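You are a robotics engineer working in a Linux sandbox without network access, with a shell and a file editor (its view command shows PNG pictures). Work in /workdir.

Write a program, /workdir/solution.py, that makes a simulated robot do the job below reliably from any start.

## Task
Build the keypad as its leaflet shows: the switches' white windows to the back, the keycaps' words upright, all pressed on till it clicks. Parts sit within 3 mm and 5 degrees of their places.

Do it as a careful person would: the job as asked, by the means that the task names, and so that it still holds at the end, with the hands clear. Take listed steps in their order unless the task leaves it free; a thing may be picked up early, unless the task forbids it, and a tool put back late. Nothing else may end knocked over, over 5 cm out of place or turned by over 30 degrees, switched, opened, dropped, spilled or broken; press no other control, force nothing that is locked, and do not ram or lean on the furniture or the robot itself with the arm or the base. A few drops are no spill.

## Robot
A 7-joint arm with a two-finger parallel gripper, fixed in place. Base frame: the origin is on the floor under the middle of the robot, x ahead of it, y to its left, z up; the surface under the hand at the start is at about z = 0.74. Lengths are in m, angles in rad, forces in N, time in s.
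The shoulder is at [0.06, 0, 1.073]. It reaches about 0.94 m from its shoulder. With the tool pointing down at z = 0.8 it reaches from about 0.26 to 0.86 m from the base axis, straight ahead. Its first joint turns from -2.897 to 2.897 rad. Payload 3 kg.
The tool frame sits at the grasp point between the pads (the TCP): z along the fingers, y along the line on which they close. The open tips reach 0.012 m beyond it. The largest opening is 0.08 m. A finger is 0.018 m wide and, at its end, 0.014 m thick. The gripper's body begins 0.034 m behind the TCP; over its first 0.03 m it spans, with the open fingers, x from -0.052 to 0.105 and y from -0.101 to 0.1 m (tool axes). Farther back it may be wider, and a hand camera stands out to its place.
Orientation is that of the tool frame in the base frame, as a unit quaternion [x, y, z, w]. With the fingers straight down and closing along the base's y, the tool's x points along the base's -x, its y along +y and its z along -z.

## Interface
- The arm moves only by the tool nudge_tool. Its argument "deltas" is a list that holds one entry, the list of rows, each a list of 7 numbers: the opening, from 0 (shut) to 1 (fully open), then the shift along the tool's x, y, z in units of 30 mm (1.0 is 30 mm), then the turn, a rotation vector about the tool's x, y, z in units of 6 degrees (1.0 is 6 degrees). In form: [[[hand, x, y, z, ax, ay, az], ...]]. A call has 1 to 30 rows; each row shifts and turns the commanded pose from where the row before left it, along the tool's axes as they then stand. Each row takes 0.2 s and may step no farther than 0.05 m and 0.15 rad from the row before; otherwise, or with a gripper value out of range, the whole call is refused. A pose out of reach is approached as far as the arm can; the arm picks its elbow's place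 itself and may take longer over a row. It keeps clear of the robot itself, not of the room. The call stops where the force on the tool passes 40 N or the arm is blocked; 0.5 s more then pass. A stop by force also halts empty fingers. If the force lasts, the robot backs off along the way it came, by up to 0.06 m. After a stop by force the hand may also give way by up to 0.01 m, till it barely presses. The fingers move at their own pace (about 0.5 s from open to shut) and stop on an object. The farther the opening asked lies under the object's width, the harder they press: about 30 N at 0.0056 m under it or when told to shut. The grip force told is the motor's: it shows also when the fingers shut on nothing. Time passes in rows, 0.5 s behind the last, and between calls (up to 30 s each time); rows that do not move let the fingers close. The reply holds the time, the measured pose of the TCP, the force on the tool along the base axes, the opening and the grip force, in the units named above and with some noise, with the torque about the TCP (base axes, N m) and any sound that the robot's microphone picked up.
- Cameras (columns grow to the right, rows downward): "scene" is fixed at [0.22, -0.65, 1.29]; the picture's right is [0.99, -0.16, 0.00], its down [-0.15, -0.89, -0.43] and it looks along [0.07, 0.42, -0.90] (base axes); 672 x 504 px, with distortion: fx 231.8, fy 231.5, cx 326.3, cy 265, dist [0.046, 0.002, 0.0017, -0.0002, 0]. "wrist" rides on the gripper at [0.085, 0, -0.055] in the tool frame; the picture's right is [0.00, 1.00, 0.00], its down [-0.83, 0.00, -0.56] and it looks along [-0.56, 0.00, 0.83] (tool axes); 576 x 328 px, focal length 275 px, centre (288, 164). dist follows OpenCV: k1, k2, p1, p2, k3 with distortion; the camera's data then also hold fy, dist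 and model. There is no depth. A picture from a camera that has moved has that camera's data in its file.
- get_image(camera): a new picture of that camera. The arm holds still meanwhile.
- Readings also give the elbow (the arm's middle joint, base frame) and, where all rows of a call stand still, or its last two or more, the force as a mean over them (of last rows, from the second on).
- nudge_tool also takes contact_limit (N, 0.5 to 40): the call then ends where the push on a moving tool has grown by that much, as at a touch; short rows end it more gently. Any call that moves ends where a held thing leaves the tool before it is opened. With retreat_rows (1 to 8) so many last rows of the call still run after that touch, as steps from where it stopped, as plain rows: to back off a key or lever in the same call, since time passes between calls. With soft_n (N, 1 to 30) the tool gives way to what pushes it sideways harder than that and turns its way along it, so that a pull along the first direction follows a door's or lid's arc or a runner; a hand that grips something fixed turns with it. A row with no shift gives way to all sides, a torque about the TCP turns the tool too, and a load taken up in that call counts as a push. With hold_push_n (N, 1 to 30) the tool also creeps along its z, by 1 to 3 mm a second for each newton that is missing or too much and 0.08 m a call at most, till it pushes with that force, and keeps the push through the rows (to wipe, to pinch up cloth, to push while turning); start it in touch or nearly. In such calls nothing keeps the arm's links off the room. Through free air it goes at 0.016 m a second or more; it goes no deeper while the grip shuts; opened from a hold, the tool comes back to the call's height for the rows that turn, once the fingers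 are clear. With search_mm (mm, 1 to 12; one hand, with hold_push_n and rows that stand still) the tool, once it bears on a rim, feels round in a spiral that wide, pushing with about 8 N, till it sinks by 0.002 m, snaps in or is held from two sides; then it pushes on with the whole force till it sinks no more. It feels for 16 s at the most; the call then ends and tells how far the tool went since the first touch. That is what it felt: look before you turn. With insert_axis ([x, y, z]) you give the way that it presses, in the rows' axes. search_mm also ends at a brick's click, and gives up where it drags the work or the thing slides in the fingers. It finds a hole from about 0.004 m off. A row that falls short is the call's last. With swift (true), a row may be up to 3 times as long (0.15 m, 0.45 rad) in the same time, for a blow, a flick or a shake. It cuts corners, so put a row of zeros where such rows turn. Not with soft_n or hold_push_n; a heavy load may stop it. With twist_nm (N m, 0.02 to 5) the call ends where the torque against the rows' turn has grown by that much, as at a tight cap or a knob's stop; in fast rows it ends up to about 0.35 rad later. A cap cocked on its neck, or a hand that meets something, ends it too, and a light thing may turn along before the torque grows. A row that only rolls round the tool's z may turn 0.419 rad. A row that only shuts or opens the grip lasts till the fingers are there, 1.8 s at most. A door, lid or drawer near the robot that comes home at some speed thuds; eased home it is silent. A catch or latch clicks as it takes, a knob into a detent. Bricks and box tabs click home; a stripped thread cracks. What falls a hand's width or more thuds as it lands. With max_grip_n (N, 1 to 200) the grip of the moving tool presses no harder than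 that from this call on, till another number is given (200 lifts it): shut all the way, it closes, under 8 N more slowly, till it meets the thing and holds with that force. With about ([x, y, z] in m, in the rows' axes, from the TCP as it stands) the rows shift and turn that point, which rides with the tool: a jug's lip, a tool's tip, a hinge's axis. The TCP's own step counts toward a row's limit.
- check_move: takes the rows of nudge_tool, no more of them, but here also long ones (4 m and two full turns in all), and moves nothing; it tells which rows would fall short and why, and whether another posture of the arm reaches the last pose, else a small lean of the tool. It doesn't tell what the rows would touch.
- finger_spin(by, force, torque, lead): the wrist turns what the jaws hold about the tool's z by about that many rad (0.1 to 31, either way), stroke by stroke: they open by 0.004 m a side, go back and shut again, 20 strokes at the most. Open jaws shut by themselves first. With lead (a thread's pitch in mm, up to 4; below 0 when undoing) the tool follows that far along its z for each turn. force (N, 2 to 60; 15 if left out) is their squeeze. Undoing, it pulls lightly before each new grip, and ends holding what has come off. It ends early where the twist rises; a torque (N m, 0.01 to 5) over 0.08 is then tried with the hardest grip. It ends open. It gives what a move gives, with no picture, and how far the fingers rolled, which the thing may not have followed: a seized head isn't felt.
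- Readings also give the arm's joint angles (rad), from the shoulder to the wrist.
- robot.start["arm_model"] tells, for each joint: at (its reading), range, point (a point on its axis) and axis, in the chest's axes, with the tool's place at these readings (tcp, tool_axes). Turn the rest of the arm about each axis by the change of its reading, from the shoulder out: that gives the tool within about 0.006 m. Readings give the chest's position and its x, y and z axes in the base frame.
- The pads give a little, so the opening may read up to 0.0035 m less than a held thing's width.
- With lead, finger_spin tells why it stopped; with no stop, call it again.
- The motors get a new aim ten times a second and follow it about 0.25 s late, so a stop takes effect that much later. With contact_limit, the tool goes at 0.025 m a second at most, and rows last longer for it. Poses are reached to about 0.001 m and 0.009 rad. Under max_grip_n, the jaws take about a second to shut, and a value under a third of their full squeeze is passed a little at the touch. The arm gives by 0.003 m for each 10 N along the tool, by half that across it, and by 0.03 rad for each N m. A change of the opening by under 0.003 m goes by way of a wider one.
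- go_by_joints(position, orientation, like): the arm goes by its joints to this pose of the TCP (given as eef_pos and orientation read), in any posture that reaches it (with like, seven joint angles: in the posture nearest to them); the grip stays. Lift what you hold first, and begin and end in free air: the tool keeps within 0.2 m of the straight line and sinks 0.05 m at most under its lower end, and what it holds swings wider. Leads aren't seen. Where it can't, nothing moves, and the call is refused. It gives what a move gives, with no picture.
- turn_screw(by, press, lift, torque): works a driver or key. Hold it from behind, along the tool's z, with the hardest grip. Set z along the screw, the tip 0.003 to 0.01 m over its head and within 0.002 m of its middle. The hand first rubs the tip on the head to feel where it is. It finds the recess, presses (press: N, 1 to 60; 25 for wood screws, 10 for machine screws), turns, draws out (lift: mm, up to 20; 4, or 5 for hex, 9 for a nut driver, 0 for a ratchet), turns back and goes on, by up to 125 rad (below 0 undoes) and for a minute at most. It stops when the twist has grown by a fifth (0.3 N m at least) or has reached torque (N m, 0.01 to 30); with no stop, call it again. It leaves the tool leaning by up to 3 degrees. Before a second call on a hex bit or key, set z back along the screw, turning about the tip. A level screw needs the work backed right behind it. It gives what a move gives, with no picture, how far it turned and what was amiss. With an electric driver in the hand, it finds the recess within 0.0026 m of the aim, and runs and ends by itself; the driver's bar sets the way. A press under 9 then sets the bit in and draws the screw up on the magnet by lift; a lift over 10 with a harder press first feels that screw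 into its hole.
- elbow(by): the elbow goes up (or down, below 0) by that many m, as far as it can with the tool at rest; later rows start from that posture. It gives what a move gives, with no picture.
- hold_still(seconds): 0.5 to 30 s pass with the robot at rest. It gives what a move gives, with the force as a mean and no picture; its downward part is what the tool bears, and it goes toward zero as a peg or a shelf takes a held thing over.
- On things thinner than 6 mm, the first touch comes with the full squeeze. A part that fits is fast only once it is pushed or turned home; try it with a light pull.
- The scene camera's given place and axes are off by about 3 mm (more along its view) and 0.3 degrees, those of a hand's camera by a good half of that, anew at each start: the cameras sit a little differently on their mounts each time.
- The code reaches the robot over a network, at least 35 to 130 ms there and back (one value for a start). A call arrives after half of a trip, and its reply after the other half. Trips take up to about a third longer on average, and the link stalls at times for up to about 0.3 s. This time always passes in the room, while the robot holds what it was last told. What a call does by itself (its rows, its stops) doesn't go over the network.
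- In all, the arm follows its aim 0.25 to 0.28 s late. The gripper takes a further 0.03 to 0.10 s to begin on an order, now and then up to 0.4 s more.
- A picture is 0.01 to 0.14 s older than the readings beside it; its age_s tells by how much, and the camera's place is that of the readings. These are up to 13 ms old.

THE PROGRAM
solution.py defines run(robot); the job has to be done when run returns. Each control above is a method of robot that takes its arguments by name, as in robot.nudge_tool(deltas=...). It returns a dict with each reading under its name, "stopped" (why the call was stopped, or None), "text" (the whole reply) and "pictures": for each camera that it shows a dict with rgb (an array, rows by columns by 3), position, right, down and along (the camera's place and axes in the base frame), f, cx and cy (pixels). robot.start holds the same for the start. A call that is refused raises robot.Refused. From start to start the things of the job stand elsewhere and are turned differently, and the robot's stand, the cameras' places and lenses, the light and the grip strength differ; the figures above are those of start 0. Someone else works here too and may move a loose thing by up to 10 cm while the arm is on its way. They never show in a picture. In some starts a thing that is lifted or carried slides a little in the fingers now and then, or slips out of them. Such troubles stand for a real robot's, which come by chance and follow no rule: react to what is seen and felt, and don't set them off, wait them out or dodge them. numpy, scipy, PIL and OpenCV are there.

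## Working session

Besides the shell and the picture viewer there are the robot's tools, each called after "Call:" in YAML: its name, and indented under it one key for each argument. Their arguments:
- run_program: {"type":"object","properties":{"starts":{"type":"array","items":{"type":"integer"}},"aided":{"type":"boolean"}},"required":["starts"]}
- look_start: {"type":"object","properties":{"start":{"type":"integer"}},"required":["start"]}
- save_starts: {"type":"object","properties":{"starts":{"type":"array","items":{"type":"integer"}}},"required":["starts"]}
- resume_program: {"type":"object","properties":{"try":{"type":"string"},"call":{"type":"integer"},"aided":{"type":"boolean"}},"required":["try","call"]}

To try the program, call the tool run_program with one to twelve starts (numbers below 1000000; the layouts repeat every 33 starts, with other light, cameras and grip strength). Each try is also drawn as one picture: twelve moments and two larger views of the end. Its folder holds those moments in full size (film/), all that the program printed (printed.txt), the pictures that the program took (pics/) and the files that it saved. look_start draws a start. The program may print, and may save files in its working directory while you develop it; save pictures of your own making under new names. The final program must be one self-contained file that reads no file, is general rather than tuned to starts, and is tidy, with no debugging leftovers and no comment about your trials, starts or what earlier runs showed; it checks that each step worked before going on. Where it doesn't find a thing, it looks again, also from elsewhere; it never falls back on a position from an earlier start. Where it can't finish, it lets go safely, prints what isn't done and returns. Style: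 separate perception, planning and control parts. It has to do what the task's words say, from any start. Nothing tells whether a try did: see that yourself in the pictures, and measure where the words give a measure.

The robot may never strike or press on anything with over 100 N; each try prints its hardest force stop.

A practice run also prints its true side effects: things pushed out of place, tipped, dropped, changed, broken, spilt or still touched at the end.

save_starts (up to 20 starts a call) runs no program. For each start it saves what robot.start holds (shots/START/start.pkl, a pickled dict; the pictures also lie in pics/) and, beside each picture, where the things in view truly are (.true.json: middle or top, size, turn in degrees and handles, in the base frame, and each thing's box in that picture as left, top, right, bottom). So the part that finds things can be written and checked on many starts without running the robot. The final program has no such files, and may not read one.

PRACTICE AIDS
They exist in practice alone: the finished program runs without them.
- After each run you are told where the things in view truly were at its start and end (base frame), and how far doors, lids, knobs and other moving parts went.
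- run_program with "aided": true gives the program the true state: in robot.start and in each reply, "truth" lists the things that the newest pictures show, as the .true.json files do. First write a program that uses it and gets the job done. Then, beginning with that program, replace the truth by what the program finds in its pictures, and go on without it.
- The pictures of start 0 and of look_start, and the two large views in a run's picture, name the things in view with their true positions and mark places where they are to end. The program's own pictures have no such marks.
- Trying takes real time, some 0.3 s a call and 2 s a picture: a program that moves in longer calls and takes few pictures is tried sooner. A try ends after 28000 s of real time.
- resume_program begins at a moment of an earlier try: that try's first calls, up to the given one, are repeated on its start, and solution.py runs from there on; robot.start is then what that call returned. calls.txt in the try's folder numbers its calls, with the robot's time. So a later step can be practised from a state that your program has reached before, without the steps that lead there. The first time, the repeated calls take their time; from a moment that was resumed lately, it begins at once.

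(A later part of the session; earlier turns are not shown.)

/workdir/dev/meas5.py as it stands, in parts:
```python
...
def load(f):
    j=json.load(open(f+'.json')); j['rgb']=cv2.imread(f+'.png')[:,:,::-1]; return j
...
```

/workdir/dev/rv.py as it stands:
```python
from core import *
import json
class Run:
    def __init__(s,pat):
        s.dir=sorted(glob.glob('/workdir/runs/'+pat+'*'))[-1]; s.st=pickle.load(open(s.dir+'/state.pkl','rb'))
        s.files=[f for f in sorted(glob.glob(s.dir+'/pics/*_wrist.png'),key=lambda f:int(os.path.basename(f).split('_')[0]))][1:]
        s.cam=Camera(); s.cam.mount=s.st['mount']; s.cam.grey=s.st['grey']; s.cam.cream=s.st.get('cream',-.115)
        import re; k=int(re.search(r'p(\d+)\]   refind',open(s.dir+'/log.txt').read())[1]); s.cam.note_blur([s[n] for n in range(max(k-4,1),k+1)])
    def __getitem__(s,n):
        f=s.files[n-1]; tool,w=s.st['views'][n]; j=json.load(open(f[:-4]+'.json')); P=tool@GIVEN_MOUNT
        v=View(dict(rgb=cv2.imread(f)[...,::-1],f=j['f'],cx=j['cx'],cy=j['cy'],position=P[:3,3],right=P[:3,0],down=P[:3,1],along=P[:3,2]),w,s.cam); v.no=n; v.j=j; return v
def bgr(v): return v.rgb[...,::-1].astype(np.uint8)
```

Call:
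run_program:
  starts: [156,157,158,159,160,161,162,163,164]

```text
start 156: the program ran to its end; ended at 1883 s after 751 calls; force stops 1, the hardest at 40 N; side effects: none; picture: runs/100_start156/film.png
truly, at the start (base frame, m): keypad board middle [0.387, -0.602, 0.765], turned 125.0 degrees; switch plate middle [0.399, -0.681, 0.755], turned -134.0 degrees; key switch middle [0.372, -0.519, 0.748], turned 28.0 degrees; red keycap middle [0.039, -0.568, 0.745], turned 1.0 degrees; key switch middle [0.316, -0.399, 0.748], turned -45.0 degrees; green keycap middle [0.237, -0.832, 0.745], turned 174.0 degrees; key switch middle [0.504, -0.336, 0.749], turned 166.0 degrees; yellow keycap middle [0.259, -0.714, 0.749], turned -175.0 degrees; key switch middle [0.309, -0.351, 0.749], turned 90.0 degrees; blue keycap middle [0.148, -0.689, 0.751], turned -86.0 degrees; key switch middle [0.242, -0.39, 0.749], turned -55.0 degrees; white keycap middle [0.077, -0.62, 0.745], turned 136.0 degrees; key switch middle [0.598, -0.536, 0.749], turned -135.0 degrees; purple keycap middle [0.206, -0.473, 0.745], turned -2.0 degrees; key switch middle [0.245, -0.441, 0.749], turned 63.0 degrees; orange keycap middle [0.521, -0.602, 0.745], turned -47.0 degrees
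truly, at the end (base frame, m): keypad board middle [0.106, -0.416, 0.754], turned -138.0 degrees; switch plate middle [0.189, -0.392, 0.75], turned -32.0 degrees; key switch middle [0.372, -0.519, 0.748], turned 28.0 degrees; red keycap middle [0.039, -0.568, 0.745], turned 1.0 degrees; key switch middle [0.316, -0.399, 0.748], turned -45.0 degrees; green keycap middle [0.237, -0.832, 0.745], turned 174.0 degrees; key switch middle [0.504, -0.336, 0.749], turned 166.0 degrees; yellow keycap middle [0.259, -0.714, 0.749], turned -175.0 degrees; key switch middle [0.309, -0.351, 0.749], turned 90.0 degrees; blue keycap middle [0.148, -0.689, 0.751], turned -86.0 degrees; white keycap middle [0.077, -0.62, 0.745], turned 136.0 degrees; key switch middle [0.598, -0.536, 0.749], turned -135.0 degrees; purple keycap middle [0.206, -0.473, 0.745], turned -2.0 degrees; key switch middle [0.251, -0.446, 0.749], turned 58.0 degrees; orange keycap middle [0.521, -0.602, 0.745], turned -47.0 degrees; knurled knob middle [0.098, -0.535, 0.748], turned 11.0 degrees
Trouble: the board does not come to lie right.
Trouble: the board is stuck fast to the plate.
Not done: board, plate, switch for the red key, switch for the white key, switch for the green key, switch for the purple key, switch for the yellow key, switch for the orange key, switch for the blue key, orange keycap, purple keycap, white keycap, blue keycap, yellow keycap, green keycap, red keycap, front knob, back knob

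start 157: the program ran to its end; ended at 2021 s after 1036 calls; force stops 0; side effects: none; picture: runs/100_start157/film.png
truly, at the start (base frame, m): keypad board middle [0.707, -0.074, 0.765], turned 49.0 degrees; switch plate middle [0.759, -0.054, 0.754], turned -90.0 degrees; key switch middle [0.669, 0.217, 0.749], turned 99.0 degrees; red keycap middle [0.352, -0.246, 0.745], turned 3.0 degrees; key switch middle [0.637, 0.051, 0.749], turned 7.0 degrees; green keycap middle [0.656, -0.209, 0.751], turned 153.0 degrees; key switch middle [0.575, 0.146, 0.754], turned -172.0 degrees; yellow keycap middle [0.777, 0.104, 0.745], turned -169.0 degrees; key switch middle [0.482, 0.066, 0.749], turned 97.0 degrees; blue keycap middle [0.454, -0.196, 0.745], turned -175.0 degrees; key switch middle [0.484, -0.087, 0.749], turned 45.0 degrees; white keycap middle [0.423, -0.001, 0.745], turned 91.0 degrees; key switch middle [0.471, 0.009, 0.749], turned -130.0 degrees; purple keycap middle [0.399, -0.091, 0.745], turned -154.0 degrees; orange keycap middle [0.747, -0.265, 0.745], turned 80.0 degrees; knurled knob middle [0.413, -0.296, 0.748], turned 63.0 degrees
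truly, at the end (base frame, m): keypad board middle [0.562, -0.054, 0.769], turned -91.0 degrees; switch plate middle [0.562, -0.054, 0.764], turned -91.0 degrees; red keycap middle [0.547, 0.0, 0.779], turned -91.0 degrees; green keycap middle [0.547, -0.022, 0.779], turned -90.0 degrees; yellow keycap middle [0.546, -0.044, 0.779], turned -91.0 degrees; blue keycap middle [0.546, -0.066, 0.779], turned -92.0 degrees; white keycap middle [0.579, -0.011, 0.779], turned -92.0 degrees; purple keycap middle [0.578, -0.033, 0.779], turned -91.0 degrees; orange keycap middle [0.578, -0.055, 0.779], turned -91.0 degrees; knurled knob middle [0.577, -0.1, 0.779], turned 129.0 degrees; knurled knob middle [0.545, -0.099, 0.779], turned 19.0 degrees; keypad base middle [0.562, -0.054, 0.756], turned -91.0 degrees; plate rest middle [0.715, -0.057, 0.747], turned -88.0 degrees; switch rack middle [0.635, 0.13, 0.746], turned -90.0 degrees; keycap board middle [0.598, -0.253, 0.743], turned -85.0 degrees; keypad leaflet middle [0.91, -0.063, 0.873], turned -89.0 degrees
Trouble: the fingers met something beside the board.
Trouble: the arm was stopped on its way.
Trouble: the fingers do not hold the red keycap as they should.
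The keypad is built.

start 158: the program ran to its end; ended at 1676 s after 895 calls; force stops 0; side effects: none; picture: runs/100_start158/film.png
truly, at the start (base frame, m): keypad board middle [0.572, 0.472, 0.764], turned 151.0 degrees; switch plate middle [0.681, 0.463, 0.754], turned -45.0 degrees; key switch middle [0.366, 0.568, 0.749], turned 34.0 degrees; red keycap middle [0.698, 0.289, 0.751], turned -48.0 degrees; key switch middle [0.428, 0.61, 0.749], turned 172.0 degrees; green keycap middle [0.527, 0.221, 0.745], turned -43.0 degrees; key switch middle [0.302, 0.505, 0.749], turned 144.0 degrees; yellow keycap middle [0.466, 0.167, 0.745], turned -168.0 degrees; key switch middle [0.437, 0.256, 0.749], turned 131.0 degrees; blue keycap middle [0.51, 0.265, 0.745], turned 52.0 degrees; key switch middle [0.505, 0.553, 0.755], turned 130.0 degrees; white keycap middle [0.683, 0.092, 0.745], turned -16.0 degrees; key switch middle [0.506, 0.185, 0.749], turned 101.0 degrees; purple keycap middle [0.825, 0.303, 0.745], turned 114.0 degrees; key switch middle [0.656, 0.222, 0.755], turned -58.0 degrees; orange keycap middle [0.564, 0.202, 0.745], turned -59.0 degrees
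truly, at the end (base frame, m): keypad board middle [0.541, 0.322, 0.769], turned -45.0 degrees; switch plate middle [0.541, 0.322, 0.764], turned -45.0 degrees; red keycap middle [0.491, 0.349, 0.779], turned -45.0 degrees; green keycap middle [0.507, 0.333, 0.779], turned -45.0 degrees; yellow keycap middle [0.522, 0.318, 0.779], turned -45.0 degrees; blue keycap middle [0.538, 0.302, 0.779], turned -46.0 degrees; white keycap middle [0.522, 0.364, 0.779], turned -45.0 degrees; purple keycap middle [0.537, 0.348, 0.779], turned -45.0 degrees; orange keycap middle [0.553, 0.332, 0.779], turned -45.0 degrees; knurled knob middle [0.562, 0.278, 0.779], turned 167.0 degrees; knurled knob middle [0.585, 0.301, 0.779], turned -46.0 degrees; keypad base middle [0.541, 0.322, 0.756], turned -45.0 degrees; plate rest middle [0.65, 0.431, 0.747], turned -45.0 degrees; switch rack middle [0.463, 0.506, 0.746], turned -45.0 degrees; keycap board middle [0.718, 0.216, 0.743], turned -45.0 degrees; keypad leaflet middle [0.813, 0.549, 0.873], turned -44.0 degrees
Trouble: the fingers met something beside the board.
The keypad is built.

start 159: the program ran to its end; ended at 2346 s after 1225 calls; force stops 0; side effects: none; picture: runs/100_start159/film.png
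truly, at the start (base frame, m): keypad board middle [0.697, -0.059, 0.762], turned 173.0 degrees; switch plate middle [0.759, -0.154, 0.754], turned -90.0 degrees; key switch middle [0.618, -0.13, 0.749], turned 98.0 degrees; red keycap middle [0.648, -0.387, 0.751], turned 25.0 degrees; key switch middle [0.399, 0.003, 0.749], turned -8.0 degrees; green keycap middle [0.437, -0.208, 0.745], turned -134.0 degrees; key switch middle [0.466, -0.031, 0.749], turned -94.0 degrees; yellow keycap middle [0.771, -0.338, 0.745], turned -85.0 degrees; key switch middle [0.444, 0.024, 0.749], turned -80.0 degrees; blue keycap middle [0.791, -0.265, 0.745], turned 97.0 degrees; key switch middle [0.728, 0.093, 0.755], turned -84.0 degrees; white keycap middle [0.684, -0.351, 0.751], turned 67.0 degrees; key switch middle [0.487, -0.251, 0.749], turned 5.0 degrees; purple keycap middle [0.801, -0.42, 0.745], turned 72.0 degrees; key switch middle [0.717, -0.307, 0.749], turned 0.0 degrees; orange keycap middle [0.456, -0.167, 0.745], turned -109.0 degrees
truly, at the end (base frame, m): keypad board middle [0.561, -0.156, 0.769], turned -90.0 degrees; switch plate middle [0.561, -0.155, 0.764], turned -90.0 degrees; key switch middle [0.577, -0.156, 0.768], turned -90.0 degrees; red keycap middle [0.546, -0.101, 0.779], turned -90.0 degrees; green keycap middle [0.546, -0.123, 0.779], turned -90.0 degrees; key switch middle [0.578, -0.112, 0.768], turned -91.0 degrees; yellow keycap middle [0.545, -0.145, 0.779], turned -91.0 degrees; blue keycap middle [0.545, -0.167, 0.779], turned -90.0 degrees; key switch middle [0.546, -0.101, 0.768], turned -91.0 degrees; white keycap middle [0.578, -0.112, 0.779], turned -90.0 degrees; purple keycap middle [0.577, -0.134, 0.779], turned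 -90.0 degrees; key switch middle [0.577, -0.134, 0.768], turned -91.0 degrees; orange keycap middle [0.577, -0.156, 0.779], turned -91.0 degrees; knurled knob middle [0.577, -0.202, 0.779], turned -115.0 degrees; knurled knob middle [0.545, -0.201, 0.779], turned 57.0 degrees; keypad base middle [0.561, -0.155, 0.756], turned -90.0 degrees
Trouble: the fingers met something beside the board.
Trouble: the fingers met something beside the board.
Trouble: the arm was stopped on its way.
Trouble: the yellow keycap does not come to lie right.
The keypad is built.

start 160: the program ran to its end; ended at 1782 s after 968 calls; force stops 0; side effects: none; picture: runs/100_start160/film.png
truly, at the start (base frame, m): keypad board middle [0.696, -0.056, 0.764], turned -146.0 degrees; switch plate middle [0.752, -0.13, 0.754], turned -79.0 degrees; key switch middle [0.4, -0.18, 0.749], turned -177.0 degrees; red keycap middle [0.757, -0.36, 0.745], turned 180.0 degrees; key switch middle [0.468, -0.275, 0.749], turned -45.0 degrees; green keycap middle [0.405, -0.334, 0.745], turned 151.0 degrees; key switch middle [0.778, 0.07, 0.755], turned -104.0 degrees; yellow keycap middle [0.465, -0.157, 0.745], turned -19.0 degrees; key switch middle [0.691, 0.14, 0.749], turned 56.0 degrees; blue keycap middle [0.774, -0.286, 0.745], turned 7.0 degrees; key switch middle [0.385, -0.081, 0.749], turned -131.0 degrees; white keycap middle [0.468, -0.328, 0.745], turned -5.0 degrees; key switch middle [0.476, -0.046, 0.749], turned 153.0 degrees; purple keycap middle [0.66, -0.33, 0.751], turned 170.0 degrees; key switch middle [0.642, 0.178, 0.749], turned -94.0 degrees; orange keycap middle [0.735, -0.285, 0.745], turned 89.0 degrees
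truly, at the end (base frame, m): keypad board middle [0.562, -0.153, 0.769], turned -91.0 degrees; switch plate middle [0.562, -0.154, 0.764], turned -91.0 degrees; red keycap middle [0.547, -0.099, 0.779], turned -91.0 degrees; green keycap middle [0.546, -0.121, 0.779], turned -90.0 degrees; yellow keycap middle [0.546, -0.143, 0.779], turned -91.0 degrees; blue keycap middle [0.545, -0.165, 0.779], turned -91.0 degrees; white keycap middle [0.579, -0.111, 0.779], turned -92.0 degrees; purple keycap middle [0.578, -0.133, 0.779], turned -92.0 degrees; orange keycap middle [0.578, -0.155, 0.779], turned -92.0 degrees; knurled knob middle [0.577, -0.2, 0.779], turned -92.0 degrees; knurled knob middle [0.545, -0.199, 0.779], turned -168.0 degrees; keypad base middle [0.562, -0.154, 0.756], turned -91.0 degrees; plate rest middle [0.709, -0.139, 0.747], turned -79.0 degrees; keycap board middle [0.627, -0.346, 0.743], turned -90.0 degrees; switch rack middle [0.69, 0.031, 0.746], turned -89.0 degrees; keypad leaflet middle [0.912, -0.155, 0.873], turned -90.0 degrees
Trouble: the fingers met something beside the orange keycap.
Trouble: the fingers met something beside the yellow keycap.
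The keypad is built.

start 161: the program ran to its end; ended at 1905 s after 987 calls; force stops 0; side effects: none; picture: runs/100_start161/film.png
truly, at the start (base frame, m): keypad board middle [0.586, 0.076, 0.751], turned -6.0 degrees; switch plate middle [0.769, -0.213, 0.754], turned -91.0 degrees; key switch middle [0.476, -0.348, 0.749], turned -38.0 degrees; red keycap middle [0.486, -0.154, 0.745], turned -80.0 degrees; key switch middle [0.675, 0.015, 0.754], turned 0.0 degrees; green keycap middle [0.657, -0.346, 0.751], turned 130.0 degrees; key switch middle [0.55, -0.03, 0.754], turned -101.0 degrees; yellow keycap middle [0.714, -0.379, 0.749], turned 37.0 degrees; key switch middle [0.431, -0.17, 0.749], turned 19.0 degrees; blue keycap middle [0.388, -0.365, 0.745], turned 160.0 degrees; key switch middle [0.653, -0.092, 0.749], turned -77.0 degrees; white keycap middle [0.515, -0.334, 0.745], turned 44.0 degrees; key switch middle [0.63, -0.005, 0.755], turned 64.0 degrees; purple keycap middle [0.539, -0.418, 0.75], turned 154.0 degrees; key switch middle [0.742, -0.052, 0.755], turned -109.0 degrees; orange keycap middle [0.43, -0.249, 0.745], turned 44.0 degrees
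truly, at the end (base frame, m): keypad board middle [0.561, -0.204, 0.769], turned -91.0 degrees; switch plate middle [0.561, -0.204, 0.764], turned -91.0 degrees; red keycap middle [0.545, -0.15, 0.779], turned -93.0 degrees; green keycap middle [0.545, -0.172, 0.779], turned -91.0 degrees; yellow keycap middle [0.545, -0.194, 0.779], turned -91.0 degrees; blue keycap middle [0.544, -0.216, 0.779], turned -91.0 degrees; white keycap middle [0.577, -0.161, 0.779], turned -91.0 degrees; purple keycap middle [0.577, -0.183, 0.779], turned -91.0 degrees; orange keycap middle [0.577, -0.205, 0.779], turned -91.0 degrees; knurled knob middle [0.576, -0.25, 0.779], turned -78.0 degrees; knurled knob middle [0.544, -0.249, 0.779], turned -119.0 degrees; keypad base middle [0.561, -0.204, 0.756], turned -91.0 degrees; plate rest middle [0.725, -0.213, 0.747], turned -91.0 degrees; switch rack middle [0.635, -0.017, 0.746], turned -89.0 degrees; keycap board middle [0.626, -0.397, 0.743], turned -86.0 degrees; keypad leaflet middle [0.921, -0.247, 0.873], turned -90.0 degrees
Trouble: the fingers met something beside the switch.
The keypad is built.

start 162: the program ran to its end; ended at 2002 s after 985 calls; force stops 0; side effects: none; picture: runs/100_start162/film.png
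truly, at the start (base frame, m): keypad board middle [0.596, 0.541, 0.767], turned 139.0 degrees; switch plate middle [0.587, 0.534, 0.754], turned -39.0 degrees; key switch middle [0.318, 0.393, 0.749], turned -111.0 degrees; red keycap middle [0.454, 0.263, 0.745], turned 83.0 degrees; key switch middle [0.45, 0.646, 0.755], turned -76.0 degrees; green keycap middle [0.526, 0.176, 0.751], turned -9.0 degrees; key switch middle [0.411, 0.693, 0.755], turned -36.0 degrees; yellow keycap middle [0.382, 0.369, 0.745], turned 86.0 degrees; key switch middle [0.33, 0.721, 0.749], turned -69.0 degrees; blue keycap middle [0.431, 0.338, 0.745], turned 61.0 degrees; key switch middle [0.752, 0.326, 0.749], turned 84.0 degrees; white keycap middle [0.601, 0.137, 0.751], turned 130.0 degrees; key switch middle [0.358, 0.449, 0.749], turned 119.0 degrees; purple keycap middle [0.638, 0.367, 0.745], turned -160.0 degrees; key switch middle [0.61, 0.342, 0.749], turned 60.0 degrees; orange keycap middle [0.569, 0.228, 0.751], turned -4.0 degrees
truly, at the end (base frame, m): keypad board middle [0.471, 0.394, 0.769], turned -46.0 degrees; switch plate middle [0.471, 0.394, 0.764], turned -46.0 degrees; red keycap middle [0.422, 0.422, 0.779], turned -47.0 degrees; green keycap middle [0.437, 0.406, 0.779], turned -46.0 degrees; yellow keycap middle [0.452, 0.39, 0.779], turned -46.0 degrees; blue keycap middle [0.468, 0.374, 0.779], turned -46.0 degrees; white keycap middle [0.453, 0.436, 0.779], turned -46.0 degrees; purple keycap middle [0.468, 0.42, 0.779], turned -46.0 degrees; orange keycap middle [0.483, 0.404, 0.779], turned -46.0 degrees; knurled knob middle [0.515, 0.372, 0.779], turned 4.0 degrees; knurled knob middle [0.492, 0.35, 0.779], turned 10.0 degrees; keypad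 base middle [0.471, 0.394, 0.756], turned -46.0 degrees; plate rest middle [0.56, 0.5, 0.747], turned -39.0 degrees; keycap board middle [0.581, 0.219, 0.743], turned -42.0 degrees; switch rack middle [0.365, 0.598, 0.746], turned -37.0 degrees; keypad leaflet middle [0.727, 0.65, 0.873], turned -45.0 degrees
The keypad is built.

start 163: the program ran to its end; ended at 3631 s after 1227 calls; force stops 0; side effects: kp board is still touched; picture: runs/100_start163/film.png
truly, at the start (base frame, m): keypad board middle [0.615, 0.519, 0.768], turned 116.0 degrees; switch plate middle [0.645, 0.498, 0.754], turned -44.0 degrees; red keycap middle [0.822, 0.355, 0.745], turned -32.0 degrees; key switch middle [0.459, 0.319, 0.749], turned 50.0 degrees; green keycap middle [0.655, 0.224, 0.751], turned 86.0 degrees; key switch middle [0.367, 0.275, 0.749], turned 169.0 degrees; yellow keycap middle [0.532, 0.146, 0.745], turned -67.0 degrees; key switch middle [0.407, 0.33, 0.749], turned -131.0 degrees; blue keycap middle [0.651, 0.346, 0.751], turned 46.0 degrees; white keycap middle [0.772, 0.294, 0.751], turned 157.0 degrees; key switch middle [0.398, 0.419, 0.749], turned 45.0 degrees; purple keycap middle [0.463, 0.21, 0.745], turned -24.0 degrees; key switch middle [0.539, 0.621, 0.749], turned -13.0 degrees; orange keycap middle [0.789, 0.396, 0.745], turned 108.0 degrees; knurled knob middle [0.738, 0.411, 0.748], turned -38.0 degrees; knurled knob middle [0.688, 0.38, 0.754], turned 78.0 degrees
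truly, at the end (base frame, m): keypad board middle [0.311, 0.616, 0.988], turned -49.0 degrees; switch plate middle [0.129, 0.448, 0.742], turned 152.0 degrees; key switch middle [0.269, 0.478, 0.749], turned -96.0 degrees; green keycap middle [0.655, 0.224, 0.751], turned 86.0 degrees; yellow keycap middle [0.532, 0.146, 0.745], turned -67.0 degrees; key switch middle [0.359, 0.547, 0.755], turned 60.0 degrees; purple keycap middle [0.463, 0.21, 0.745], turned -24.0 degrees; knurled knob middle [0.738, 0.411, 0.748], turned -38.0 degrees; knurled knob middle [0.688, 0.38, 0.754], turned 78.0 degrees; switch rack middle [0.428, 0.541, 0.746], turned -45.0 degrees; keypad base middle [0.506, 0.357, 0.756], turned -45.0 degrees; plate rest middle [0.616, 0.467, 0.747], turned -45.0 degrees
Trouble: the fingers met something beside the board.
Trouble: no board is to be seen.
Trouble: no board is to be seen.
Trouble: no board is to be seen.
Trouble: no board is to be seen.
Trouble: no board is to be seen.
Trouble: no board is to be seen.
Trouble: no board is to be seen.
Trouble: no board is to be seen.
Trouble: no board is to be seen.
Not done: board, plate, switch for the red key, switch for the white key, switch for the green key, switch for the purple key, switch for the yellow key, switch for the orange key, switch for the blue key, orange keycap, purple keycap, white keycap, blue keycap, yellow keycap, green keycap, red keycap, front knob, back knob

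start 164: the program ran to its end; ended at 1667 s after 890 calls; force stops 0; side effects: none; picture: runs/100_start164/film.png
truly, at the start (base frame, m): keypad board middle [0.732, -0.232, 0.765], turned -54.0 degrees; switch plate middle [0.76, -0.205, 0.754], turned -92.0 degrees; key switch middle [0.555, -0.347, 0.755], turned -13.0 degrees; red keycap middle [0.733, -0.339, 0.745], turned -82.0 degrees; key switch middle [0.727, -0.097, 0.749], turned 119.0 degrees; green keycap middle [0.435, -0.461, 0.745], turned -156.0 degrees; key switch middle [0.558, -0.041, 0.748], turned -6.0 degrees; yellow keycap middle [0.612, -0.31, 0.745], turned 180.0 degrees; key switch middle [0.697, -0.031, 0.755], turned -169.0 degrees; blue keycap middle [0.416, -0.224, 0.745], turned -90.0 degrees; key switch middle [0.76, 0.023, 0.755], turned 105.0 degrees; white keycap middle [0.649, -0.346, 0.751], turned -85.0 degrees; key switch middle [0.429, -0.061, 0.749], turned -1.0 degrees; purple keycap middle [0.778, -0.456, 0.745], turned 131.0 degrees; key switch middle [0.515, 0.082, 0.749], turned 52.0 degrees; orange keycap middle [0.49, -0.134, 0.745], turned 179.0 degrees
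truly, at the end (base frame, m): keypad board middle [0.561, -0.205, 0.769], turned -90.0 degrees; switch plate middle [0.56, -0.205, 0.764], turned -90.0 degrees; red keycap middle [0.544, -0.151, 0.779], turned -90.0 degrees; green keycap middle [0.544, -0.173, 0.779], turned -91.0 degrees; yellow keycap middle [0.544, -0.195, 0.779], turned -90.0 degrees; blue keycap middle [0.544, -0.217, 0.779], turned -90.0 degrees; white keycap middle [0.576, -0.162, 0.779], turned -90.0 degrees; purple keycap middle [0.576, -0.184, 0.779], turned -90.0 degrees; orange keycap middle [0.576, -0.206, 0.779], turned -90.0 degrees; knurled knob middle [0.544, -0.251, 0.779], turned 117.0 degrees; knurled knob middle [0.576, -0.251, 0.779], turned -160.0 degrees; keypad base middle [0.56, -0.205, 0.756], turned -90.0 degrees; plate rest middle [0.716, -0.205, 0.747], turned -92.0 degrees; keycap board middle [0.61, -0.405, 0.743], turned -90.0 degrees; switch rack middle [0.689, 0.005, 0.746], turned -88.0 degrees; keypad leaflet middle [0.919, -0.241, 0.873], turned -91.0 degrees
The keypad is built.
```

View /workdir/runs/100_start163/film.png

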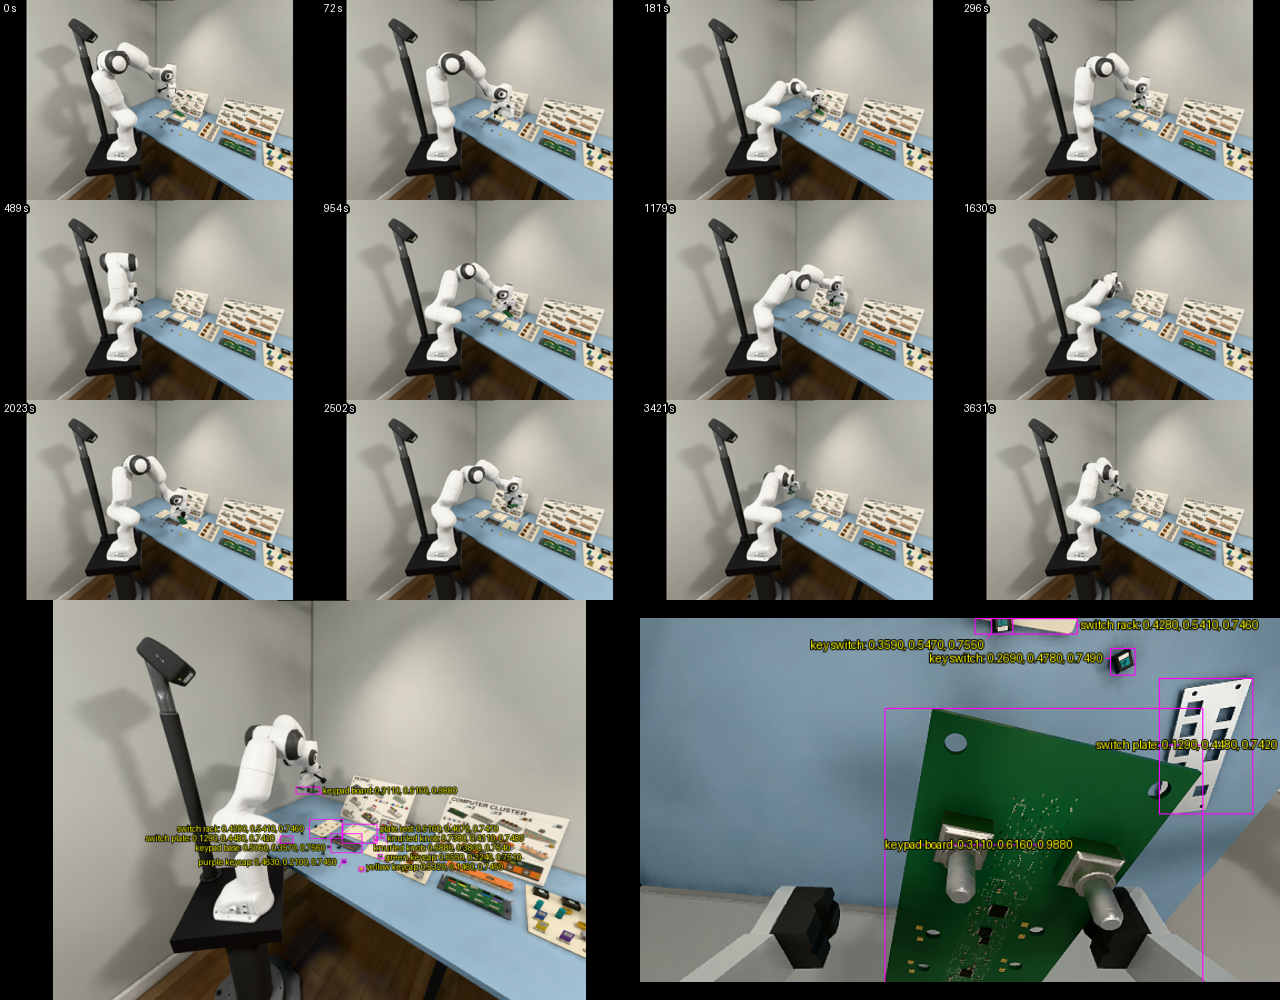

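```bash
cd /workdir; d=runs/100_start163; ls $d/pics/*.png | xargs -n1 basename | sort -n | head -90 | tr '\n' ' '; echo; grep -v -E "nudge_tool|get_image" $d/calls.txt | head -30; cat dev/v.py | head -30; cat dev/resume.py | head -50; cat dev/trace.py | cut -c1-200 | head -70
```

```text
000_scene.png 000_wrist.png 001_scene.png 003_wrist.png 006_wrist.png 009_wrist.png 012_wrist.png 015_wrist.png 017_wrist.png 020_wrist.png 022_wrist.png 025_wrist.png 028_wrist.png 030_wrist.png 033_wrist.png 035_wrist.png 038_wrist.png 040_wrist.png 043_wrist.png 045_wrist.png 047_wrist.png 050_wrist.png 053_wrist.png 061_wrist.png 064_wrist.png 066_wrist.png 070_wrist.png 072_wrist.png 074_wrist.png 077_wrist.png 079_wrist.png 082_wrist.png 084_wrist.png 087_wrist.png 111_wrist.png 114_wrist.png 124_wrist.png 126_wrist.png 130_wrist.png 132_wrist.png 134_wrist.png 136_wrist.png 139_wrist.png 141_wrist.png 143_wrist.png 145_wrist.png 148_wrist.png 150_wrist.png 152_wrist.png 155_wrist.png 157_wrist.png 159_wrist.png 161_wrist.png 164_wrist.png 166_wrist.png 168_wrist.png 171_wrist.png 173_wrist.png 175_wrist.png 177_wrist.png 179_wrist.png 182_wrist.png 184_wrist.png 186_wrist.png 188_wrist.png 190_wrist.png 192_wrist.png 195_wrist.png 197_wrist.png 199_wrist.png 201_wrist.png 204_wrist.png 206_wrist.png 208_wrist.png 210_wrist.png 212_wrist.png 215_wrist.png 220_wrist.png 222_wrist.png 224_wrist.png 227_wrist.png 230_wrist.png 232_wrist.png 234_wrist.png 236_wrist.png 238_wrist.png 241_wrist.png 243_wrist.png 245_wrist.png 247_wrist.png 
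53 138.8 s go_by_joints
77 191.6 s hold_still
95 259.2 s hold_still
293 823.4 s go_by_joints
339 962.6 s go_by_joints
342 970.1 s go_by_joints
379 1074.8 s go_by_joints
432 1229.6 s go_by_joints
451 1286.5 s go_by_joints
480 1365.7 s go_by_joints
498 1430.6 s go_by_joints
563 1611.5 s go_by_joints
570 1637.7 s go_by_joints
605 1729.7 s go_by_joints
608 1737.2 s go_by_joints
827 2425.0 s go_by_joints
1043 3069.0 s go_by_joints
1057 3117.0 s go_by_joints
import sys; sys.path.insert(0,'/workdir/dev')
from rv import *
ims=[]
for a in sys.argv[2:]:
    pat,ns=a.split(':'); R=Run(pat)
    for n in ns.split(','):
        im=np.ascontiguousarray(((R[int(n)].rgb[::-1,::-1,::-1]/255)**.8*255).astype(np.uint8)); cv2.putText(im,pat[-2:]+':'+n,(3,14),0,.5,(0,0,255)); ims.append(im)
tile(ims,int(sys.argv[1]))
"""python dev/resume.py RUN DONE [extra.py] -> solution.py that goes on from a moment of RUN with DONE steps done."""
import sys, glob, pickle, numpy as np
run, done = sys.argv[1], int(sys.argv[2])
st = pickle.load(open(f'/workdir/runs/{run}/state.pkl', 'rb'))
shot = pickle.load(open(f'/workdir/shots/{int(run.split("start")[1]) % 33}/start.pkl', 'rb'))
plain = lambda v: {k: plain(x) for k, x in v.items()} if isinstance(v, dict) else np.asarray(v).tolist() if isinstance(v, (np.ndarray, list, tuple)) else v
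D = plain({k: st[k] for k in ('mount', 'grey', 'keypad', 'leaflet')}); D['cream'] = float(st['cream']); D['model'] = plain(shot['arm_model'])
src = ''.join(open(f).read() for f in sorted(glob.glob('/workdir/src/*.py')))
src += f'''
_D = {D!r}
_kin0 = Kinematics.__init__
Kinematics.__init__ = lambda s, start: _kin0(s, dict(start, arm_model=_D['model']))
def _bearings(self):
    c = self.arm.camera; c.mount, c.grey, c.cream = np.array(_D['mount']), np.array(_D['grey']), _D['cream']
    place = self.place = Workplace(np.array(_D['keypad'])); place.done = {done}
    self.look_over(); c.note_blur(self.overview)
    place.note_floor(self.overview, place.bounds, 0); place.note_tall(np.array(_D['leaflet']))
    self.take_stock(); self.tidy = self.latest
Scout.get_bearings = _bearings
def assemble(fitter):
    fitter.scout.get_bearings()
    for index, step in list(enumerate(STEPS))[{done}:_STOP]:
        if not attempt(partial(fitter.mount, step), fitter, _TRIES):
            return [step.name for step in STEPS[index:]]
    return []
_STOP, _TRIES = None, 4
'''
src += open('/workdir/dev/trace.py').read()
for f in sys.argv[3:]: src += '\n' + open(f).read()
open('/workdir/solution.py', 'w').write(src)


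# ---- development trace ----
import time as _time, pickle as _pickle, traceback as _tb
np.set_printoptions(suppress=True, linewidth=200, precision=2)
_jl = open('joints.txt', 'w', buffering=1); _log = open('log.txt', 'w', buffering=1); _S = dict(n=0, pic=0, clock=0, t0=_time.time(), scout=None, kp={}, calls=[])
def L(*a): print('[%4d %4.0fs p%d]' % (_S['n'], _S['clock'], _S['pic']), *a, file=_log)
def fmt(p): return '%s yaw %.1f tilt %.1f' % (np.round(p[:3, 3] * 1e3, 1), heading(p[:3, 0]) / DEG, tilt_of(p) / DEG)
class Spy:
    def __init__(s, robot): s.r = robot; s.start = robot.start; s.Refused = robot.Refused
    def __getattr__(s, k):
        def f(**kw):
            r = getattr(s.r, k)(**kw); _S['n'] += 1; _S['clock'] = r.get('clock', _S['clock']); _S['pic'] += kw.get('camera') == 'wrist'
            if 'width' in r: _S['calls'].append((k, kw, {a: b for a, b in r.items() if a not in ('pictures', 'text')})); _S['last'] = r; print(_S['n'], k, len(kw.get('deltas', [[]])[0]), r['clock'], r
            if r.get('heard'): L('   HEARD', r['heard'], r['eef_pos'])
            if 'search_mm' in kw: L('   SEARCH', r['eef_pos'], r['force'], ' | '.join(l for l in r['text'].split('\n') if l.split(':')[0] not in ('clock','eef_pos','orientation','force','mean force','
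            elif r['stopped']: L('   stopped', r['stopped'][:110], r['eef_pos'], r['force'])
            elif 'short' in r['text']: L('   TEXT', [l for l in r['text'].split('\n') if 'short' in l], r.get('joint angles'))
            elif 'force' in r and np.linalg.norm(r['force']) > 9: L('   FORCE', r['eef_pos'], r['force'])
            if _S.get('verbose') and k != 'get_image': _S['verbose'](r)
            return r
        return f
def wrap(owner, name, after=None, before=None):
    g = globals() if owner is None else None
    old = g[name] if g else getattr(owner, name)
    def new(*a, **k):
        if before: before(*a, **k)
        r = old(*a, **k)
        if after: after(r, *a, **k)
        return r
    if g: g[name] = new
    else: setattr(owner, name, new)
_views = {}
def _pic(v, arm, *a):
    if a: return
    v.no = _S['pic']; _views[v.no] = (v.tool, arm.width); _S['scout'] and _S['kp'].update({v.no: (_S['scout'].place.keypad, _S['scout'].place.done)})
wrap(Arm, 'picture', _pic)
def _fit(r, shape, pose, views, *a, **k):
    import sys
    who = sys._getframe(2).f_code.co_name
    if who in ('pick', 'follow_keypad', 'regard_held', 'fit_at_seat'):
        L('  fit', who, [v.no for v in views], 'score %.2f' % r.score, 'moved', step_between(pose, r.pose) * [1e3, 1e3, 1e3, 57.3, 57.3, 57.3])
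wrap(None, 'fit_shape', _fit)
def _conv(r, kind, fit, views):
    o = overlap(kind, fit.pose[None], views)
    L('  seen', kind.name, [v.no for v in views], fmt(fit.pose), 'edge %.2f ov %.2f' % (fit.score, o[0][0] / o[1][0]), 'word %.2f' % word_match(kind.word, fit.pose, views) if kind.word else 'bore %.2f
wrap(None, 'conviction', _conv)
wrap(None, 'refind', lambda r, shape, pose, *a: L('  refind %.2f' % r.score, fmt(r.pose), step_between(pose, r.pose) * [1e3, 1e3, 1e3, 57.3, 57.3, 57.3]))
wrap(None, 'find_base', lambda r, *a: L('  find_base %.2f' % r.score, fmt(r.pose)))
wrap(Scout, 'examine', lambda r, s, kind, lead, least, *a: (r is None and L('  nothing at', lead * 1e3), a and L('  STRAY lead', apply(inverse(s.place.keypad), lead) * 1e3, 'found' if r else 'not foun
wrap(Scout, 'take_stock', lambda r, s: (L('survey', [v.no for v in s.overview], 'keypad', fmt(s.place.keypad), 'leaflet', fmt(inverse(s.place.frame) @ s.place.leaflet)), _S.update(scout=s),
     cv2.imwrite('relief%d.png' % _S['pic'], cv2.applyColorMap(np.uint8(np.clip((s.place.obstacles().heights.T[::-2, ::2] - BENCH) * 5000, 0, 255)), cv2.COLORMAP_VIRIDIS))))
def _grasp(g, kin, relief, kind, holds, pose, seat, *a):
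    if g is None: L('  NO GRASP')
    else: L('  grasp', 'MOUNTS' if g.mounts else 'rest %.0f' % ((best_rest(kind, g.hold, g.grip)[0] or 0) / DEG), 'hold', kind.holds.index(g.hold), 'r %.3f' % kin.polar(g.tool)[1], 'twist %.0f lean %.
    if g is None or not g.mounts:
        sl, _ = relief.window(pose[:3, 3], 0.3); _pickle.dump((relief.frame, sl, relief.heights[sl].astype(np.float32), kind.name, pose, seat), open('plan%d.pkl' % _S['n'], 'wb'))
wrap(None, 'plan_grasp', _grasp)
wrap(Fitter, 'mount', before=lambda s, step: L('STEP', step.name, 'real %.0f' % (_time.time() - _S['t0'])))
wrap(Fitter, 'pick', lambda r, s, sighting, grasp: L('  picked w %.1f' % (s.arm.width * 1e3), 'off', (s.held.grip - grasp.grip)[:3, 3] * 1e3))
wrap(Fitter, 'let_go', before=lambda s, **k: L('  let go', fmt(s.arm.pose), 'F', s.arm.force))
wrap(Fitter, 'press', lambda r, s, step: L('  PRESSED', s.arm.clicked))
wrap(Scout, 'shows_in_seat', lambda r, s, step: s.close_ups and L('  INSEAT', r))
wrap(Arm, 'weigh', lambda r, s: L('  WEIGHT %.2f' % r))
def _share(r, *a):
    import sys
    if sys._getframe(2).f_code.co_name == 'pick': L('  share %.2f' % r)
wrap(None, 'share_shown', _share)
wrap(Fitter, 'drag', before=lambda s, g: L('  DRAG'))
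wrap(None, 'rise_of', lambda r, step, keypad, count, views: L('  seated', step.name, '%.1f' % (r * 1e3), 'ov %.2f' % np.divide(*overlap(step.kind, (keypad @ step.seat)[None], views))[0], 'kp', fmt(key
```

```bash
cd /workdir && d=runs/100_start163; sed -n 66,112p $d/calls.txt | tr '\n' ';'; python3 - <<'EOF'
import cv2,numpy as np,json
d='/workdir/runs/100_start163/pics/'
ims=[]
for n in ('087','111','114','124','126','130'):
    im=cv2.imread(d+n+'_wrist.png'); j=json.load(open(d+n+'_wrist.json')); print(n,{k:j[k] for k in j if k in('position','along','clock','time')})
    im=((im/255)**.75*255).astype(np.uint8); cv2.putText(im,n,(3,16),0,.6,(0,0,255),2); ims.append(im)
cv2.imwrite('/tmp/a163.png',np.vstack([np.hstack(ims[i:i+2]) for i in (0,2,4)]))
EOF
cat src/50_arm.py
```

```text
66 163.6 s nudge_tool;67 163.7 s get_image;68 171.0 s nudge_tool;69 171.0 s get_image;70 172.1 s nudge_tool;71 175.1 s nudge_tool;72 176.1 s nudge_tool;73 177.0 s nudge_tool;74 178.0 s nudge_tool;75 179.5 s nudge_tool;76 181.0 s nudge_tool;77 191.6 s hold_still;78 198.3 s nudge_tool;79 199.4 s nudge_tool;80 200.6 s nudge_tool;81 202.5 s nudge_tool;82 209.1 s nudge_tool;83 215.7 s nudge_tool;84 217.8 s nudge_tool;85 218.8 s nudge_tool;86 220.4 s nudge_tool;87 221.1 s nudge_tool;88 224.6 s nudge_tool;89 224.7 s get_image;90 228.9 s nudge_tool;91 229.0 s get_image;92 239.2 s nudge_tool;93 242.2 s nudge_tool;94 243.6 s nudge_tool;95 259.2 s hold_still;96 260.2 s nudge_tool;97 261.8 s nudge_tool;98 265.0 s nudge_tool;99 265.1 s get_image;100 269.0 s nudge_tool;101 269.1 s get_image;102 280.6 s nudge_tool;103 282.4 s nudge_tool;104 282.4 s get_image;105 285.9 s nudge_tool;106 285.9 s get_image;107 290.1 s nudge_tool;108 290.2 s get_image;109 293.0 s nudge_tool;110 293.1 s get_image;111 296.1 s nudge_tool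;112 296.1 s get_image;087 {'position': [0.5623, 0.6115, 0.8555], 'along': [0.2906, -0.4414, -0.8489]}
111 {'position': [0.1462, 0.3323, 0.9506], 'along': [0.1397, 0.5444, -0.8272]}
114 {'position': [0.0636, 0.4717, 0.951], 'along': [0.546, -0.1308, -0.8275]}
124 {'position': [0.1446, 0.3313, 0.9454], 'along': [0.1371, 0.5485, -0.8249]}
126 {'position': [0.2315, 0.4207, 0.9458], 'along': [-0.5151, 0.2302, -0.8256]}
130 {'position': [0.4577, -0.0744, 1.0285], 'along': [0.3193, 0.0859, -0.9437]}


# ======================================================================================
# Control
# ======================================================================================

class Mishap(Exception):
    """Something did not go as planned; the step may be tried again."""


class Impasse(Mishap):
    """Trying again would not help."""


STILL = np.zeros(6)


class Arm:
    """Moves the tool and keeps the newest readings."""

    ROW_SHIFT, ROW_TURN, ROWS = 0.03, 6 * DEG, 30

    def __init__(self, robot):
        self.robot = robot
        self.kinematics = Kinematics(robot.start)
        self.camera = Camera()
        self.hand = 1.0
        self.sounds = ""
        self.take(robot.start)
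        self.aim = self.pose              # the commanded pose, round which friction scatters the true one

    def call(self, control, **arguments):
        try:
            return getattr(self.robot, control)(**arguments)
        except self.robot.Refused as refusal:
            raise Mishap(f"the robot refused a call ({refusal})") from None

    def take(self, reply):
        self.pose = pose_of(reply["eef_pos"], Rotation.from_quat(reply["orientation"]).as_matrix())
        self.joints, self.width = np.array(reply["joint angles"]), reply["width"]
        self.force = np.array(reply.get("mean force", reply["force"]))
        self.sounds += str(reply.get("heard", ""))
        return reply

    @property
    def clicked(self):
        """Whether something has snapped home since the sounds were cleared, and not come off again."""
        return self.sounds.rfind("snap") > self.sounds.rfind("pop")

    def steps(self, steps, **options):
        """Makes steps in the tool's own axes; returns whether none was stopped."""
        for first in range(0, len(steps), self.ROWS):
            chunk = np.array(steps[first:first + self.ROWS])
            rows = np.c_[np.full(len(chunk), self.hand), chunk[:, :3] / self.ROW_SHIFT, chunk[:, 3:] / self.ROW_TURN]
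            stopped = self.take(self.call("nudge_tool", deltas=[rows.tolist()], **options))["stopped"]
            self.aim = self.pose if stopped or "hold_push_n" in options else reduce(stepped, chunk, self.aim)
            if stopped:
                return False
            if np.linalg.norm(self.force) < 1.5:
                lag = step_between(self.aim, self.pose)
                self.aim = stepped(self.aim, lag * (0.2 + 0.8 * ramp(np.linalg.norm(lag[:3]), 1.3 * MM, 2.5 * MM)))
        return True

    def through(self, poses, stride=0.04, swing=0.13, rest=0, **options):
        """Goes in straight lines through poses, with one stride or one for each, then stands still for some rows."""
        steps, last = [], self.aim
        for pose, longest in zip(poses, np.broadcast_to(stride, len(poses))):
            whole = step_between(last, pose)
            count = int(max(np.linalg.norm(whole[:3]) / longest, np.linalg.norm(whole[3:]) / swing)) + 1
            path = [stepped(last, whole * k / count) for k in range(count + 1)]
            steps += [step_between(*pair) for pair in itertools.pairwise(path)]
            last = pose
        return self.steps(steps + [STILL] * rest, **options)

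    def settle(self, pose, within=0.4 * MM, tries=5):
        """Corrects the last fraction of a millimetre."""
        for _ in range(tries):
            error = step_between(self.pose, pose)
            if np.abs(error[:3]).max() < within and np.abs(error[3:]).max() < within / 0.06:
                break
            self.through([pose], rest=1)

    def travel(self, relief, target, load=np.zeros((0, 3))):
        """Goes to a pose by a route that keeps the hand and its load clear of the relief."""
        points = np.vstack([hand_points(max(self.width, self.hand * FULL_OPENING)), load])
        route = plan_route(self.kinematics, relief, self.pose, target, points)
        if route is None:
            raise Mishap("there is no free way for the arm")
        if not self.through(route, rest=2):
            raise Mishap("the arm was stopped on its way")
        self.settle(target, 3 * MM, 2)
        if np.linalg.norm(self.pose[:3, 3] - target[:3, 3]) > 6 * MM:
            raise Mishap("the arm fell short")

    def straighten(self, relief):
        """Swings the elbow back upright where it has drifted aside and there is room to do so."""
        pose = plan_straightening(self.kinematics, relief, self.pose, self.joints) if abs(self.joints[2]) > 0.55 else None
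        if pose is not None:
            with suppress(Mishap):
                self.take(self.call("go_by_joints", position=pose[:3, 3].tolist(), like=self.kinematics.solve(pose)[0][0].tolist(),
                                    orientation=Rotation.from_matrix(pose[:3, :3]).as_quat().tolist()))
                self.aim = self.pose

    def feel_to(self, pose, limit):
        """Goes slowly towards a pose, slowest at the end; returns whether it got there without meeting anything."""
        while True:
            left = np.linalg.norm(self.pose[:3, 3] - pose[:3, 3])
            brink = shifted(pose, (self.aim - pose)[:3, 3] * 6 * MM / max(left, 6 * MM))
            if self.through([brink, pose], (2.5 * MM, 1.05 * MM), contact_limit=limit):
                return True
            if np.linalg.norm(self.pose[:3, 3] - pose[:3, 3]) > left - 1 * MM or np.linalg.norm(self.force) > limit:
                return False

    def move_by(self, offset, stride=0.01, **options):
        return self.through([shifted(self.aim, offset)], stride, **options)

    def open_to(self, opening):
        """Sets the opening that the fingers take on with the next move."""
        self.hand = float(np.clip(opening / FULL_OPENING, 0, 1))

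    def set_opening(self, opening, **options):
        self.open_to(opening)
        self.steps([STILL], **options)

    def wait(self, seconds):
        self.take(self.call("hold_still", seconds=seconds))

    def weigh(self):
        self.wait(10)
        return -self.force[2]

    def picture(self, camera="wrist"):
        return View(self.call("get_image", camera=camera)["pictures"][camera], self.width, self.camera)
```

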